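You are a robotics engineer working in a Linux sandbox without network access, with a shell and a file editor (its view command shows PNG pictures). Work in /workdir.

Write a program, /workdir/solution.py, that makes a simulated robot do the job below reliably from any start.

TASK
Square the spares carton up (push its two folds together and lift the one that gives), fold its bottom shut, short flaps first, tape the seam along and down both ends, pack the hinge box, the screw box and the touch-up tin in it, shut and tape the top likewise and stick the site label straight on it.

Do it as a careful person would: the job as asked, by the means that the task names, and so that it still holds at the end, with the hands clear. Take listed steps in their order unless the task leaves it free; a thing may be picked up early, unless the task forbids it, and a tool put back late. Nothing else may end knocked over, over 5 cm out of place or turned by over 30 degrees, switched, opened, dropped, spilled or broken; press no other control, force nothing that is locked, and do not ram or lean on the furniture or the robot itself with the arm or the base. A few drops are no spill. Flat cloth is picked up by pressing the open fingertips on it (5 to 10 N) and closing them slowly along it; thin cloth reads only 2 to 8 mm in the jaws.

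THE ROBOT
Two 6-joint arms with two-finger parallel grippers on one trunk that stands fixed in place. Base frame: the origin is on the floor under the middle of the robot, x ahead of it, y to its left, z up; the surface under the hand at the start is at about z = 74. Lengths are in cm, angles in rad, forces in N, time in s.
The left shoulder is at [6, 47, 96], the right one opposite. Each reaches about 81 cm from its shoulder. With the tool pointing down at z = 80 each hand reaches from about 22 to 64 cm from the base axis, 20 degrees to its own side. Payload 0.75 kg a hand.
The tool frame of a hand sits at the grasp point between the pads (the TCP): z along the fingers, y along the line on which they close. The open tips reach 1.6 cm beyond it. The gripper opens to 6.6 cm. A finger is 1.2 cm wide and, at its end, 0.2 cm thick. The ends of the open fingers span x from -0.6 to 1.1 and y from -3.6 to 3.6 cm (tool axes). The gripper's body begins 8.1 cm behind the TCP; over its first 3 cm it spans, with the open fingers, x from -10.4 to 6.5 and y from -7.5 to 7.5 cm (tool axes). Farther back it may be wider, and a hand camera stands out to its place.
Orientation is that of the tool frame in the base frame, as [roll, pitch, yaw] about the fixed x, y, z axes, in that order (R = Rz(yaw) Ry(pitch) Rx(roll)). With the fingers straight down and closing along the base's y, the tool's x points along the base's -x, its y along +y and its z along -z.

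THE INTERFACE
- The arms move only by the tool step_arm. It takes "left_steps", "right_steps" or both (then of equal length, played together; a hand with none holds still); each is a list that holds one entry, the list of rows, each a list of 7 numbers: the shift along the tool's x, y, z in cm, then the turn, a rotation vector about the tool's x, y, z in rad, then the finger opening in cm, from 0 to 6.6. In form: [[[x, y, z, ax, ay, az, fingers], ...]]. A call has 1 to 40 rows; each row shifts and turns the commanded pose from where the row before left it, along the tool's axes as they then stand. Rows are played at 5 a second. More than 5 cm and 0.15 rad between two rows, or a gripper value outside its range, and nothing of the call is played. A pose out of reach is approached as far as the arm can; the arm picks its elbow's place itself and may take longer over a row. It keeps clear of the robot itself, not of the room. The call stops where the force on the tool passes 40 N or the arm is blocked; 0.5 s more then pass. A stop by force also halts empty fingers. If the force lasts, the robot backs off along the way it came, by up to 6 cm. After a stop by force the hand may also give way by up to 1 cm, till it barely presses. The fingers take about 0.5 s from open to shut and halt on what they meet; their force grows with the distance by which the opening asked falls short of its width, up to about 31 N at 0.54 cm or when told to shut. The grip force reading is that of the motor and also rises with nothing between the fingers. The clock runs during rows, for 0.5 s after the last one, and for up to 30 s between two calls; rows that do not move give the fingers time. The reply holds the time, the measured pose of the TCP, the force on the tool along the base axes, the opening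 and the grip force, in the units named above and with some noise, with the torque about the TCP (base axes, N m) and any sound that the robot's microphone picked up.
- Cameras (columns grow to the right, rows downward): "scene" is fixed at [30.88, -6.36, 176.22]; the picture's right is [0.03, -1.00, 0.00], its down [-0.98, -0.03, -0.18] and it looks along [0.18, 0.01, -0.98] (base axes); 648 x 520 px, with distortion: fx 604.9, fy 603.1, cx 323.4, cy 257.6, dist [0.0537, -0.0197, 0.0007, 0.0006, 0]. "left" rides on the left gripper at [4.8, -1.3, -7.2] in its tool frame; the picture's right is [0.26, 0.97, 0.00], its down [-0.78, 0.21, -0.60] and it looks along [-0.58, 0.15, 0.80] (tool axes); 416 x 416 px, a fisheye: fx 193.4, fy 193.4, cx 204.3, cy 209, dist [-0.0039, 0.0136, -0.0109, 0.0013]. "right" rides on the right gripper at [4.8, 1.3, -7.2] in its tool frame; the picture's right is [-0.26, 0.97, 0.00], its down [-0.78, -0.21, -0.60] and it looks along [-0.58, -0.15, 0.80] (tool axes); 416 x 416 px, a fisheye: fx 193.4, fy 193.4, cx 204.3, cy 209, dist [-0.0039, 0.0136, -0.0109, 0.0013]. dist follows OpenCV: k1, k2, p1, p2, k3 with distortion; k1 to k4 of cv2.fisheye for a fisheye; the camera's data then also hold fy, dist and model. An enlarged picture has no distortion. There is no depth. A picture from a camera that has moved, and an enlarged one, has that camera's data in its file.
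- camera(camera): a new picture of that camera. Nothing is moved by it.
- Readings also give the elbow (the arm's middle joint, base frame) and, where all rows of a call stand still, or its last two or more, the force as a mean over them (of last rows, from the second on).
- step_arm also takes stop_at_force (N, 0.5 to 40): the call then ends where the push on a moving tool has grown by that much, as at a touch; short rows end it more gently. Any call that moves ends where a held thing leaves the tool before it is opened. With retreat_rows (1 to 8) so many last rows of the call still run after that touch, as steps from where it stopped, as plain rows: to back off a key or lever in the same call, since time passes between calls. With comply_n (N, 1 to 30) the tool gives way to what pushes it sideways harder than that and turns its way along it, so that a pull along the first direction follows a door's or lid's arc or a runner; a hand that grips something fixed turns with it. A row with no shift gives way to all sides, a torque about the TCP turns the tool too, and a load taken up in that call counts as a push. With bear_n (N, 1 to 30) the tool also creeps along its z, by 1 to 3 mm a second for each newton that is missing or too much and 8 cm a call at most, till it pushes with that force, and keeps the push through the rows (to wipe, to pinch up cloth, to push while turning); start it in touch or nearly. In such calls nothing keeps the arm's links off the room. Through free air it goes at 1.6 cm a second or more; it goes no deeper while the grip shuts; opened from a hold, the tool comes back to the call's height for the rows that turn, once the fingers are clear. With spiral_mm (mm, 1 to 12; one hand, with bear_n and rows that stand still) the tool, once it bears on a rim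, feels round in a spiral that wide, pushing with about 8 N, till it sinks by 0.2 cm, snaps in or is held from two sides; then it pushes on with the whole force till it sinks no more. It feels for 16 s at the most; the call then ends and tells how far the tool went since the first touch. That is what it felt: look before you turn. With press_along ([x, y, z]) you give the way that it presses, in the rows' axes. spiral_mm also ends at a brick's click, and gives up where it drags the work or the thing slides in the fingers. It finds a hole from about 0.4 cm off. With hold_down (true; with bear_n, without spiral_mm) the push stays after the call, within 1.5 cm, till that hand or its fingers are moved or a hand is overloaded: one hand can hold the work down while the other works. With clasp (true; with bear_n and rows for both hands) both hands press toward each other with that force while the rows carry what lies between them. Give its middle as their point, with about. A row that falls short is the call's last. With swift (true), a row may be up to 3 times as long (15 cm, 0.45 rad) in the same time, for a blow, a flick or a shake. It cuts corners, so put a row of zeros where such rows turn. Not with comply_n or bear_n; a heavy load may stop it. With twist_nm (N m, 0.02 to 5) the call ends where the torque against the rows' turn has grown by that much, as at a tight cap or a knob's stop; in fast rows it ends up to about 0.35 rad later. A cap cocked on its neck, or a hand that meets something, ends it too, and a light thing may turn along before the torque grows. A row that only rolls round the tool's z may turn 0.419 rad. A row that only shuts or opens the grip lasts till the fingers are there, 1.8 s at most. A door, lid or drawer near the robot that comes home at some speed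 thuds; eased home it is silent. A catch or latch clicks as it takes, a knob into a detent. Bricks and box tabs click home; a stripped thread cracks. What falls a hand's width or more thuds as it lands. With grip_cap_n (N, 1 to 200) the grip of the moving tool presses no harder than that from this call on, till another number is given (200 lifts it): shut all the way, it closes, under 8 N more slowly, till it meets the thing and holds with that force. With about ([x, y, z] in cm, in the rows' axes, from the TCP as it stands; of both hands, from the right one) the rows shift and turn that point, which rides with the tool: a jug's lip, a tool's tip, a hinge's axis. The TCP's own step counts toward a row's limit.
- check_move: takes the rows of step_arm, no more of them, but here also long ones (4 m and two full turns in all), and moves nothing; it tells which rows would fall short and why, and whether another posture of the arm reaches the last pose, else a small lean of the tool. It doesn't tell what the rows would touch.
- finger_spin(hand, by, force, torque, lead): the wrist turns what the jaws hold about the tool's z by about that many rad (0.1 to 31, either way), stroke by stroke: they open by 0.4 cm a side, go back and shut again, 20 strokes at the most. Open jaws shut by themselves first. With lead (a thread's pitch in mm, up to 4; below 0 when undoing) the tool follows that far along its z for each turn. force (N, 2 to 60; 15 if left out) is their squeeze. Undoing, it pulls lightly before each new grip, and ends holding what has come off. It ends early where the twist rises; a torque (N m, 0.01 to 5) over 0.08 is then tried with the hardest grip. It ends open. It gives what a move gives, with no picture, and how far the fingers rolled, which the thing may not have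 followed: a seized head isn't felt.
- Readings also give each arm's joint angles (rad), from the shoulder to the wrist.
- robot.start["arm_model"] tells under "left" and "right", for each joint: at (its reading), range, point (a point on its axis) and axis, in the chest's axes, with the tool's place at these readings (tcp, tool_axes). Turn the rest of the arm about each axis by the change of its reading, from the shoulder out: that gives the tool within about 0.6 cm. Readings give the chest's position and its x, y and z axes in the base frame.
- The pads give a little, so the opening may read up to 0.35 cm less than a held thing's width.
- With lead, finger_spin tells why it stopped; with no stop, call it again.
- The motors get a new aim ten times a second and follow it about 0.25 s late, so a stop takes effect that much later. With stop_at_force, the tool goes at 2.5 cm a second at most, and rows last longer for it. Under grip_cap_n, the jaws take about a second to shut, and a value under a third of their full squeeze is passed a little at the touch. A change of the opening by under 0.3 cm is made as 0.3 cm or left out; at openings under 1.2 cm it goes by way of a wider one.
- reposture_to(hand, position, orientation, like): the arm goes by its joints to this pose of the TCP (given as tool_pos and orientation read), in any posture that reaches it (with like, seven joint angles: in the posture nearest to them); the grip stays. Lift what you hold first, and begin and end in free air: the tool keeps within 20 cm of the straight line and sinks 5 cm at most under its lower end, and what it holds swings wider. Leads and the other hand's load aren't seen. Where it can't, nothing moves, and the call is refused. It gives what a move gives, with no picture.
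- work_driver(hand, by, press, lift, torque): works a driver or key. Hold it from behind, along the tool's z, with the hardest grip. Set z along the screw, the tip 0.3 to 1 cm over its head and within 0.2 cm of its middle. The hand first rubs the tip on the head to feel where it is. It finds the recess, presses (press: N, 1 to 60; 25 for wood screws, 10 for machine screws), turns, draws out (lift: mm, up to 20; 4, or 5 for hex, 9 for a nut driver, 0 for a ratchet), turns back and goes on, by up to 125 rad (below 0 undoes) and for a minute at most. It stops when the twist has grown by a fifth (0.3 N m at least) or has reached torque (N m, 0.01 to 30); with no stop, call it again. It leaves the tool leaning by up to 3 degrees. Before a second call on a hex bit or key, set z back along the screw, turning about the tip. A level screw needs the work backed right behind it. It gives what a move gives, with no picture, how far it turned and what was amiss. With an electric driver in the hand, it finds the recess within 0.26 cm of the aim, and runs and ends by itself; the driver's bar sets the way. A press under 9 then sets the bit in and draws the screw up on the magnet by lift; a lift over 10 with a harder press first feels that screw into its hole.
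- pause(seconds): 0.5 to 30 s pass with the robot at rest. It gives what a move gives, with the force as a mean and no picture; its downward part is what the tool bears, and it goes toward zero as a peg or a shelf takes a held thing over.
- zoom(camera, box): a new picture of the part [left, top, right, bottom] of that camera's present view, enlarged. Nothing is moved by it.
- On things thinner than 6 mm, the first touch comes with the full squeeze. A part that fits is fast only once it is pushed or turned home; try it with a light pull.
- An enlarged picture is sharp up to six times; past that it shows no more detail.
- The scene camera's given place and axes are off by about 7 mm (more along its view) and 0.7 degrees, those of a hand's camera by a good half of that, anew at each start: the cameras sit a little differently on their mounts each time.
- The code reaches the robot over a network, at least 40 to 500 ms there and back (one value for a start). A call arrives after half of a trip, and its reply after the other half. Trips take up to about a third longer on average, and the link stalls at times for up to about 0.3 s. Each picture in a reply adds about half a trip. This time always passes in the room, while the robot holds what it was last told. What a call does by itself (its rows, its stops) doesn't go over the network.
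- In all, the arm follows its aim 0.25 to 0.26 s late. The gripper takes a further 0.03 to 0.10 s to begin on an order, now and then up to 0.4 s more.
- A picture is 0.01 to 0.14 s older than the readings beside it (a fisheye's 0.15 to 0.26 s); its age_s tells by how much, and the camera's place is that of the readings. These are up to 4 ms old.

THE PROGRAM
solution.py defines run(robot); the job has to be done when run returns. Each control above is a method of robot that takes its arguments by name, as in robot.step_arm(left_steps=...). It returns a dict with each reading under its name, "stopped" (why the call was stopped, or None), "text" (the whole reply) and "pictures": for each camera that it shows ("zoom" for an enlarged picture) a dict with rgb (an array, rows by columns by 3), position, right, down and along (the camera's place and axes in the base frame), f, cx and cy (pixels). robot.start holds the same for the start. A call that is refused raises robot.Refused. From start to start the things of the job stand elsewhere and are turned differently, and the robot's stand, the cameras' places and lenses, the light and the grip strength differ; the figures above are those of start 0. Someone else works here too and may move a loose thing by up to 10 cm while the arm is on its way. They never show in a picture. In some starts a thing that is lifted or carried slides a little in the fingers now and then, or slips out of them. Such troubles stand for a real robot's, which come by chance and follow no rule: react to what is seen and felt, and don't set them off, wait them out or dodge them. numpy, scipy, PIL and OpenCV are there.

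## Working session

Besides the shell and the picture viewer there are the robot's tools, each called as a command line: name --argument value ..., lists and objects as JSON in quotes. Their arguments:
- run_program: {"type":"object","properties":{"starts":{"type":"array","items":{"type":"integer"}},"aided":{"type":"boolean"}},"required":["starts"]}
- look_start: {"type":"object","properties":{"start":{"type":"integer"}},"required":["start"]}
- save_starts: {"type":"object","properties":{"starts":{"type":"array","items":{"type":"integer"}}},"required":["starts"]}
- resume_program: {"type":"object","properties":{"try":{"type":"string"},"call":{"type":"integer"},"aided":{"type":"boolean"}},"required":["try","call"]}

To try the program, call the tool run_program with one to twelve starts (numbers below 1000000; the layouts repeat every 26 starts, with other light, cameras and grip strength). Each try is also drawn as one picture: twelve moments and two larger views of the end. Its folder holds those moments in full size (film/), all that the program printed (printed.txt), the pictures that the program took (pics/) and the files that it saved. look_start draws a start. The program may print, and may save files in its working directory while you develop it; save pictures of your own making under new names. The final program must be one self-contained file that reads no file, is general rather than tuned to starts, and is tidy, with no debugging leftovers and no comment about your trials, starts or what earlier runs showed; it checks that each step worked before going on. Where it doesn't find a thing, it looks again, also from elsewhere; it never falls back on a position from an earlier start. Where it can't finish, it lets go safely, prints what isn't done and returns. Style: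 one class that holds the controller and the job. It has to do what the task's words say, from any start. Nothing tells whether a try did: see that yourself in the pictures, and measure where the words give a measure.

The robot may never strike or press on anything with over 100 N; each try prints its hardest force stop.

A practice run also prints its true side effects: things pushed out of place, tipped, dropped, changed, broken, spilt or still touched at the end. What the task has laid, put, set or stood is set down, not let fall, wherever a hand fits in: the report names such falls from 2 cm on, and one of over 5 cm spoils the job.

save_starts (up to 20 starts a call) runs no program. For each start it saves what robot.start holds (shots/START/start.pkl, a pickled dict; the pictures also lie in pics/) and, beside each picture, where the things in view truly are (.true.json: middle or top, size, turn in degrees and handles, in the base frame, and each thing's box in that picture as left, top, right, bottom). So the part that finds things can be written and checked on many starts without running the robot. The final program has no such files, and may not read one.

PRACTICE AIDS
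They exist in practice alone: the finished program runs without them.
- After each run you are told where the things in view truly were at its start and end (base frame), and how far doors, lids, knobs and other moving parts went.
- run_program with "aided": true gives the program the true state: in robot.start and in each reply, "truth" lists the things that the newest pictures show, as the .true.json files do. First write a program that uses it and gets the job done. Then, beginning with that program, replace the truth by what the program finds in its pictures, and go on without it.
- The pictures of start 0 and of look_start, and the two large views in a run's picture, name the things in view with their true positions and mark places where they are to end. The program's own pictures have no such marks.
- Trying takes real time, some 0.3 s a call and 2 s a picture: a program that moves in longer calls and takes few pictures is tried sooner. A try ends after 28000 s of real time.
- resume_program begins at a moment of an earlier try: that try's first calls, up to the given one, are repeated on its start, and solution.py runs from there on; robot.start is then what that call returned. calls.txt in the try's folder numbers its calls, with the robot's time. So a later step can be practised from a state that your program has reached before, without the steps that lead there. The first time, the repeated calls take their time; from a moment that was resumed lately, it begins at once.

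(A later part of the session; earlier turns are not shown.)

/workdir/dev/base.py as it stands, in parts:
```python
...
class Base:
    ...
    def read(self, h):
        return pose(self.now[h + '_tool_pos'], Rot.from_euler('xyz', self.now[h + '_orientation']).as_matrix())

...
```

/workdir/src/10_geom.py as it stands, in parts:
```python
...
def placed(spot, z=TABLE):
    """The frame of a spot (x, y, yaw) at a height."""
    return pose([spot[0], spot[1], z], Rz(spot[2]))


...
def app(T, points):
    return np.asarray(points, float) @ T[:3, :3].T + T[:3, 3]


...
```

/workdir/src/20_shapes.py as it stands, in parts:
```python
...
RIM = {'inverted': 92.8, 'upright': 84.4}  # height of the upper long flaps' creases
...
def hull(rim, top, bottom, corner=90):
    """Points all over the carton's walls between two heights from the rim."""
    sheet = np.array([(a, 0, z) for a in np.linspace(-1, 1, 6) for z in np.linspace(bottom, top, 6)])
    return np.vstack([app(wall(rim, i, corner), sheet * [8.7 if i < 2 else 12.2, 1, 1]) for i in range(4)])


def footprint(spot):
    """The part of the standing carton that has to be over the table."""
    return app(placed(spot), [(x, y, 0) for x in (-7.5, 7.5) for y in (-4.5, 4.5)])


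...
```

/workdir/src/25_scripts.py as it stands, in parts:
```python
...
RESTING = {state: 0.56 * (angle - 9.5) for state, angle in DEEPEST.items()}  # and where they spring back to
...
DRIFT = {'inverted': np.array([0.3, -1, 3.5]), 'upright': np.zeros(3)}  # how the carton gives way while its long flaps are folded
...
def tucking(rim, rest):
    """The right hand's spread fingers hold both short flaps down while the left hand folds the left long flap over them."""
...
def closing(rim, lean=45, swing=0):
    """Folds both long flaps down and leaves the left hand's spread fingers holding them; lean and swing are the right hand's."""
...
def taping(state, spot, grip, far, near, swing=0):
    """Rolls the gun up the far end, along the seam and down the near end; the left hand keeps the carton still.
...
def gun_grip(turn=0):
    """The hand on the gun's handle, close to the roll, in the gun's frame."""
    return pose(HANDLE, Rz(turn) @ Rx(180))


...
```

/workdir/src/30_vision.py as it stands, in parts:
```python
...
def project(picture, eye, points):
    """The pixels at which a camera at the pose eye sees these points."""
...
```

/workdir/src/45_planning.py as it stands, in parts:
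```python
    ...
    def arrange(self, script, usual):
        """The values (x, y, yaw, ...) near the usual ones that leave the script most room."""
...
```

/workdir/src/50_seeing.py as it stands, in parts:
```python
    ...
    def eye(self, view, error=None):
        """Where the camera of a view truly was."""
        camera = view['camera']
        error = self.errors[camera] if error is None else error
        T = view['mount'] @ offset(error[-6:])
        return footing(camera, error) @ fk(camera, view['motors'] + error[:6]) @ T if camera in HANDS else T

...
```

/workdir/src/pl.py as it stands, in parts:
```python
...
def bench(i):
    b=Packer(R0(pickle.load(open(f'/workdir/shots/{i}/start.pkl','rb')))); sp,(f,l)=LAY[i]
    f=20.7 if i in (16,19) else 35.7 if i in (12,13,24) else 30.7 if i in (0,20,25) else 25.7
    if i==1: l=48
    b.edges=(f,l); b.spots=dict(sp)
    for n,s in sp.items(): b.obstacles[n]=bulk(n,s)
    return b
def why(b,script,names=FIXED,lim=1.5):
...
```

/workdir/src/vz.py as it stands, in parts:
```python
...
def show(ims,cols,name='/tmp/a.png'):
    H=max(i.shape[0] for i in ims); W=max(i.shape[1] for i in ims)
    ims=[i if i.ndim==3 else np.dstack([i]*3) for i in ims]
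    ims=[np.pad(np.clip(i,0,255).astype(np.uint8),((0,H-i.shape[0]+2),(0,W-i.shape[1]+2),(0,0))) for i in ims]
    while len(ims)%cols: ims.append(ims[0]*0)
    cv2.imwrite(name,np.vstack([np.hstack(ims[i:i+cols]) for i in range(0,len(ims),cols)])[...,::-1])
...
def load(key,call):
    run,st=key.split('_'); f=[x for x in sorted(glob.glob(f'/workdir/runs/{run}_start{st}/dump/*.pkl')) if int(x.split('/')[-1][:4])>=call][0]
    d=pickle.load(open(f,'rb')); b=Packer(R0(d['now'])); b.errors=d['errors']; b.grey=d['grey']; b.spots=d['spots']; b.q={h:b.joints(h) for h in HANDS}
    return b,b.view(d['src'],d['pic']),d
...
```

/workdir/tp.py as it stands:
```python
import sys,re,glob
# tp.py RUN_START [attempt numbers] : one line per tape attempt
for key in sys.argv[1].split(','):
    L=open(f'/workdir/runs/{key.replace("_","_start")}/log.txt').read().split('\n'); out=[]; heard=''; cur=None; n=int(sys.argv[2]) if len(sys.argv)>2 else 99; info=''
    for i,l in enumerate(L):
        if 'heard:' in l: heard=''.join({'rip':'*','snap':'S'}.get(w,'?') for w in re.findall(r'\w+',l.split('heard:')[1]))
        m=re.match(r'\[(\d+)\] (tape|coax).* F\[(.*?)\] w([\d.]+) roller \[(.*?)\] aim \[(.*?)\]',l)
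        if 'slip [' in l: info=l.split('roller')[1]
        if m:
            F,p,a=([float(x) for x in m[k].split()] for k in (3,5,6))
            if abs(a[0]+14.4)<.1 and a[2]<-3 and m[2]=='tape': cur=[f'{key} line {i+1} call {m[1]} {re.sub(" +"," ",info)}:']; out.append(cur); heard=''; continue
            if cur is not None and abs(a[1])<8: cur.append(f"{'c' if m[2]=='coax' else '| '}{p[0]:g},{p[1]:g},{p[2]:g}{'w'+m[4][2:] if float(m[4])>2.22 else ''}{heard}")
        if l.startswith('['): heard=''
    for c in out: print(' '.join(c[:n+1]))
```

```bash
cd /workdir; grep "TRUE\|heard" runs/094_start70/log.txt | sed -e 's/  */ /g' | cut -c1-100; grep "seam\|find inverted" runs/093_start70/log.txt | tail -3 | sed -e 's/  */ /g'; cd src; cat > /tmp/t.py <<'EOF'
exec(open('/workdir/src/vz.py').read())
ims=[]
for call in (255,261,263,273):
    b,v,d=load('094_70',call); rim=placed(b.spots['inverted'],92.8)
    c=project(v['picture'],b.eye(v),app(rim,[-16,0,0])); r=v['picture']['f']/88*11
    s=380/(2*r); M=np.array([[s,0,190-s*c[0]],[0,s,190-s*c[1]]])
    ims.append(cv2.warpAffine(v['picture']['rgb'],M,(380,380),flags=cv2.INTER_CUBIC))
show(ims,4)
EOF
python3 /tmp/t.py
```

```text
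 TRUE roller [-14.6 -0.1 -4.2] s122 carton [ 42.1 -12.7 152. 87.8] age 0
 TRUE roller [-14.2 -0.3 -4.7] s123 carton [ 42.1 -12.7 152. 87.8] age 0
 TRUE roller [-13.9 -0.2 -4.5] s124 carton [ 42.1 -12.7 152. 87.8] age 0
 TRUE roller [-14. -0.2 -4.6] s124 carton [ 42.1 -12.7 152. 87.8] age 0
 TRUE roller [-14. -0.3 -5.2] s122 carton [ 42.1 -12.7 152. 87.8] age 0
 TRUE roller [-13.9 -0.6 -3.6] s121 carton [ 42.1 -12.7 152. 87.8] age 0
 TRUE roller [-13.9 -0.6 -2.8] s121 carton [ 42.1 -12.7 152. 87.8] age 0
 TRUE roller [-13.9 -0.6 -3.3] s121 carton [ 42.1 -12.7 152. 87.8] age 0
 TRUE roller [-13.9 -1.5 -3.4] s120 carton [ 42.1 -12.7 152. 87.8] age 0
 TRUE roller [-13.9 -2.3 -1.8] s120 carton [ 42.1 -12.7 152. 87.8] age 0
 TRUE roller [-13.9 -2.2 -2.2] s119 carton [ 42.1 -12.7 152. 87.8] age 0
 TRUE roller [-13.9 -2.5 -3.2] s115 carton [ 42.1 -12.7 152. 87.8] age 0
 TRUE roller [-15.1 -2. -1.5] s121 carton [ 42.1 -12.7 152. 87.8] age 0
 find inverted share [0.78 0.78] [ 42.8 -13.2 151.7 87.8 90. 90. 90. 90. ] true [ 42.1 -12.7 152. 87.8 90. 90. 90.3 90.3]
 seam right [ 4.85 -0.18 -0.5 ]
 seam scene [ 2.18 0. -0.25]
```

View /tmp/a.png

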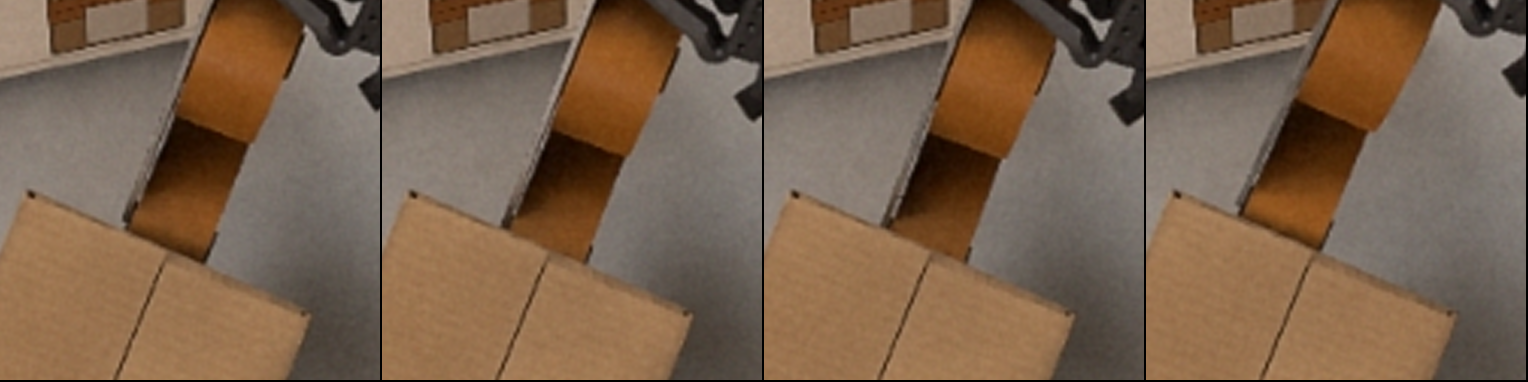

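```bash
cd /workdir; python3 tp.py 093_42,093_48,093_53,093_55,092_69 | grep "S" | sed -e 's/\(call [0-9]*\).* | 1[01]\.[0-9],[^|]*| 1[45]/\1 1x/' | cut -c1-260; grep -h "aim \[13.6" runs/093_start{48,53,55}/log.txt | sed -e 's/.*aim/aim/' -e 's/  */ /g' | tr '\n' ' '; cd src; cat > /tmp/t.py <<'EOF'
exec(open('/workdir/src/pl.py').read())
far,near=int(sys.argv[2]),int(sys.argv[3]); state=sys.argv[1]
for i in (0,2,5,8,9,11,12,15,16,19,23):
    b=bench(i)
    def shutting(spot):
        rim, later = placed(spot, RIM[state]), placed(spot + DRIFT[state], RIM[state])
        return [*tucking(rim, RESTING[state]), *closing(later), *taping(state, spot + DRIFT[state], gun_grip(), far, near),
                dict(rests=footprint(spot), passes=hull(placed(spot), 18, 0))]
    s=b.arrange(shutting,(42,-11,155)); print(state,i,s.round(1),why(b,shutting(s),lim=1.2),flush=True)
EOF
export OMP_NUM_THREADS=1; python3 /tmp/t.py inverted 141 15 > /tmp/o1 & python3 /tmp/t.py upright 141 21 > /tmp/o2; wait; echo; cat /tmp/o1 /tmp/o2 | cut -c1-230
```

```text
093_42 line 406 call 443 1x.4,0.4,-0.7 | 12.7,0.3,-0.7w4* | 12.6,0.1,-2.1w4* | 12.6,-0.4,-4.2w4 | 18.9,-0.2,3.4w4S
093_48 line 202 call 222 1x.5,0.1,-0.8 | 13.3,0,-0.5* | 13.2,-0.1,-1.8* | 13.2,-0.1,-4.1* | 18.9,0.2,3.4S | -15.7,0.6,-6.1
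093_48 line 423 call 432 1x.2,-0.2,-0.9 | 13.4,-0.3,-0.6* | 13.4,-0.2,-2.1* | 13,-0.2,-3.6w25* | 18.6,-0.2,3.4w24S
093_53 line 227 call 239 1x.3,0.4,-0.8* | 13.4,0.4,-0.6w23* | 13,0.4,-2.2w27* | 12.9,0.5,-4.2w28* | 19,0.6,3.2w27S | -15.2,0.3,-6
093_53 line 449 call 450 1x.4,0.5,-0.9 | 13.1,0.4,-0.4w26* | 12.6,0.6,-2w29* | 12.4,0.7,-3.5w29* | 18.7,1,3.5w29S
093_55 line 237 call 263 1x.3,-0.5,-0.9 | 12.7,-0.6,-0.5w3* | 12.6,-0.6,-1.9w3* | 12.6,-0.8,-3.9w3 | 18.9,-0.8,3.4w3S | -15.6,0.3,-5.9
093_55 line 454 call 465 1x.4,0.1,-0.9 | 12.4,0.1,-0.3w42* | 12,-0.3,-2w42* | 11.8,-0.8,-3.7w42S* | 19,-0.6,3.5w38S
092_69 line 203 call 223 1x.7,0,-0.9 | 13.8,0.1,-0.9* | 13.7,0,-2.4* | 13.7,0.1,-4.6* | 19,0.3,2.9S | -15.8,0.2,-6.2
092_69 line 454 call 462 1x.3,0.1,-0.8 | 13.7,-0.1,-0.3w24* | 13.2,0.1,-2w27* | 13,-0.1,-3.5w27* | 18.7,0.3,3.4w27S
aim [13.6 -0.1 -0.6] s14 aim [13.6 -0.1 -2.2] s13 aim [13.6 -0.1 -4.3] s14 aim [13.6 -0.1 -0.6] s17 aim [13.6 -0.1 -2.2] s21 aim [13.6 -0.1 -3.6] s25 aim [13.6 0.5 -0.6] s14 aim [13.6 0.6 -2.2] s14 aim [13.6 0.7 -4.3] s14 aim [13.6 0.7 -0.6] s17 aim [13.6 0.8 -2.1] s21 aim [13.6 0.9 -3.4] s25 aim [13.6 -0.5 -0.6] s14 aim [13.6 -0.7 -2.2] s13 aim [13.6 -0.9 -4.3] s13 aim [13.6 0.1 -0.6] s17 aim [13.6 -0.3 -2.2] s21 aim [13.6 -0.6 -3.7] s25 
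inverted 0 [ 43.5  -8.2 140.1] 
inverted 2 [ 40.8  -2.6 142.6] 
inverted 5 [ 35.8  -8.1 154.4] 
inverted 8 [ 42.1 -11.5 143.7] 
inverted 9 [ 36.9   0.7 147.6] 
inverted 11 [ 36.1  -7.5 153.2] 
inverted 12 [ 43.   -9.5 141.5] 
inverted 15 [ 38.9  -5.8 147.6] 
inverted 16 [ 43.5  -8.2 140.1] 
inverted 19 [ 40.6  -3.3 142.5] 
inverted 23 [ 42.8  -9.8 141.9] 
upright 0 [ 41.5 -10.2 148.7] l11plate#20=1.1 r46plate#14=0.4 r47plate#14=0.4 r48plate#14=-0.3 r49plate#14=0.3 r50plate#14=0.3
upright 2 [ 38.5 -15.7 140.3] l11plate#19=0.7 r19sing=1.0 r24leaflet#21=0.8 r46plate#14=0.4 r47plate#14=0.4 r48plate#14=-0.3 r49plate#14=0.3 r50plate#14=0.3 r50plate#24=0.5
upright 5 [ 37.3 -16.5 138.8] l11plate#10=0.5 l12plate#10=0.9 l37reach=1.2 r17sing=1.0 r19sing=0.8 r23sing=0.9 r24leaflet#21=-0.8 r25leaflet#21=-0.4 r26leaflet#21=0.0 r27leaflet#21=0.7 r46plate#14=0.4 r47plate#14=0.4 r48plate#14=-
upright 8 [ 39.2 -15.2 140.5] l11plate#19=0.9 r19sing=1.0 r24leaflet#21=1.1 r46plate#14=0.4 r47plate#14=0.4 r48plate#14=-0.3 r49plate#14=0.3 r50plate#14=0.3 r50plate#24=1.1
upright 9 [ 38.2 -15.9 140. ] l11plate#19=0.6 r19sing=1.0 r24leaflet#21=0.7 r25leaflet#21=1.1 r46plate#14=0.4 r47plate#14=0.4 r48plate#14=-0.3 r49plate#14=0.3 r50plate#14=0.3 r50plate#24=0.2
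upright 11 [ 37.1 -16.7 138.7] l11plate#10=0.4 l12plate#10=0.8 l37reach=1.1 r17sing=1.0 r19sing=0.8 r23sing=0.9 r24leaflet#21=-0.8 r25leaflet#21=-0.4 r26leaflet#21=-0.1 r27leaflet#21=0.6 r46plate#14=0.4 r47plate#14=0.4 r48plate#14
upright 12 [ 44.  -11.6 144.5] r46plate#14=0.4 r47plate#14=0.4 r48plate#14=-0.3 r49plate#14=0.3 r50plate#14=0.3
upright 15 [ 37.7 -16.1 139.4] l11plate#10=0.9 l11plate#19=0.6 r17sing=1.1 r19sing=0.8 r23sing=1.1 r24leaflet#21=0.2 r25leaflet#21=0.6 r26leaflet#21=1.1 r46plate#14=0.4 r47plate#14=0.4 r48plate#14=-0.3 r49plate#14=0.3 r50plate#14=
upright 16 [ 40.3 -14.9 143.1] l11plate#20=1.1 r46plate#14=0.4 r47plate#14=0.4 r48plate#14=-0.3 r49plate#14=0.3 r50plate#14=0.3
upright 19 [ 39.6 -14.9 140.8] l11plate#19=1.0 r19sing=1.1 r46plate#14=0.4 r47plate#14=0.4 r48plate#14=-0.3 r49plate#14=0.3 r50plate#14=0.3
upright 23 [ 44.  -11.6 144.2] r46plate#14=0.4 r47plate#14=0.4 r48plate#14=-0.3 r49plate#14=0.3 r50plate#14=0.3
```

```bash
cd /workdir; ls; wc -l src/*.py
```

```text
c.sh
dev
dm.py
last.sh
layouts.pkl
mont.py
pics
runs
shots
solution.py
src
start0
sum.sh
tl.sh
tp.py
   239 src/10_geom.py
   116 src/20_shapes.py
   451 src/25_scripts.py
   181 src/30_vision.py
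   240 src/40_motion.py
   121 src/45_planning.py
   134 src/50_seeing.py
   146 src/55_finding.py
   381 src/60_job.py
     4 src/90_run.py
   222 src/dev_overlay.py
    38 src/dry.py
     7 src/ed.py
    20 src/ev.py
    44 src/fake.py
    17 src/gv.py
     6 src/mk.py
    34 src/pl.py
    42 src/vz.py
    52 src/x_collect.py
    20 src/x_crease.py
    17 src/x_flip.py
    18 src/x_job.py
    16 src/x_label.py
    21 src/x_lever.py
    32 src/x_tape.py
  2619 total
```

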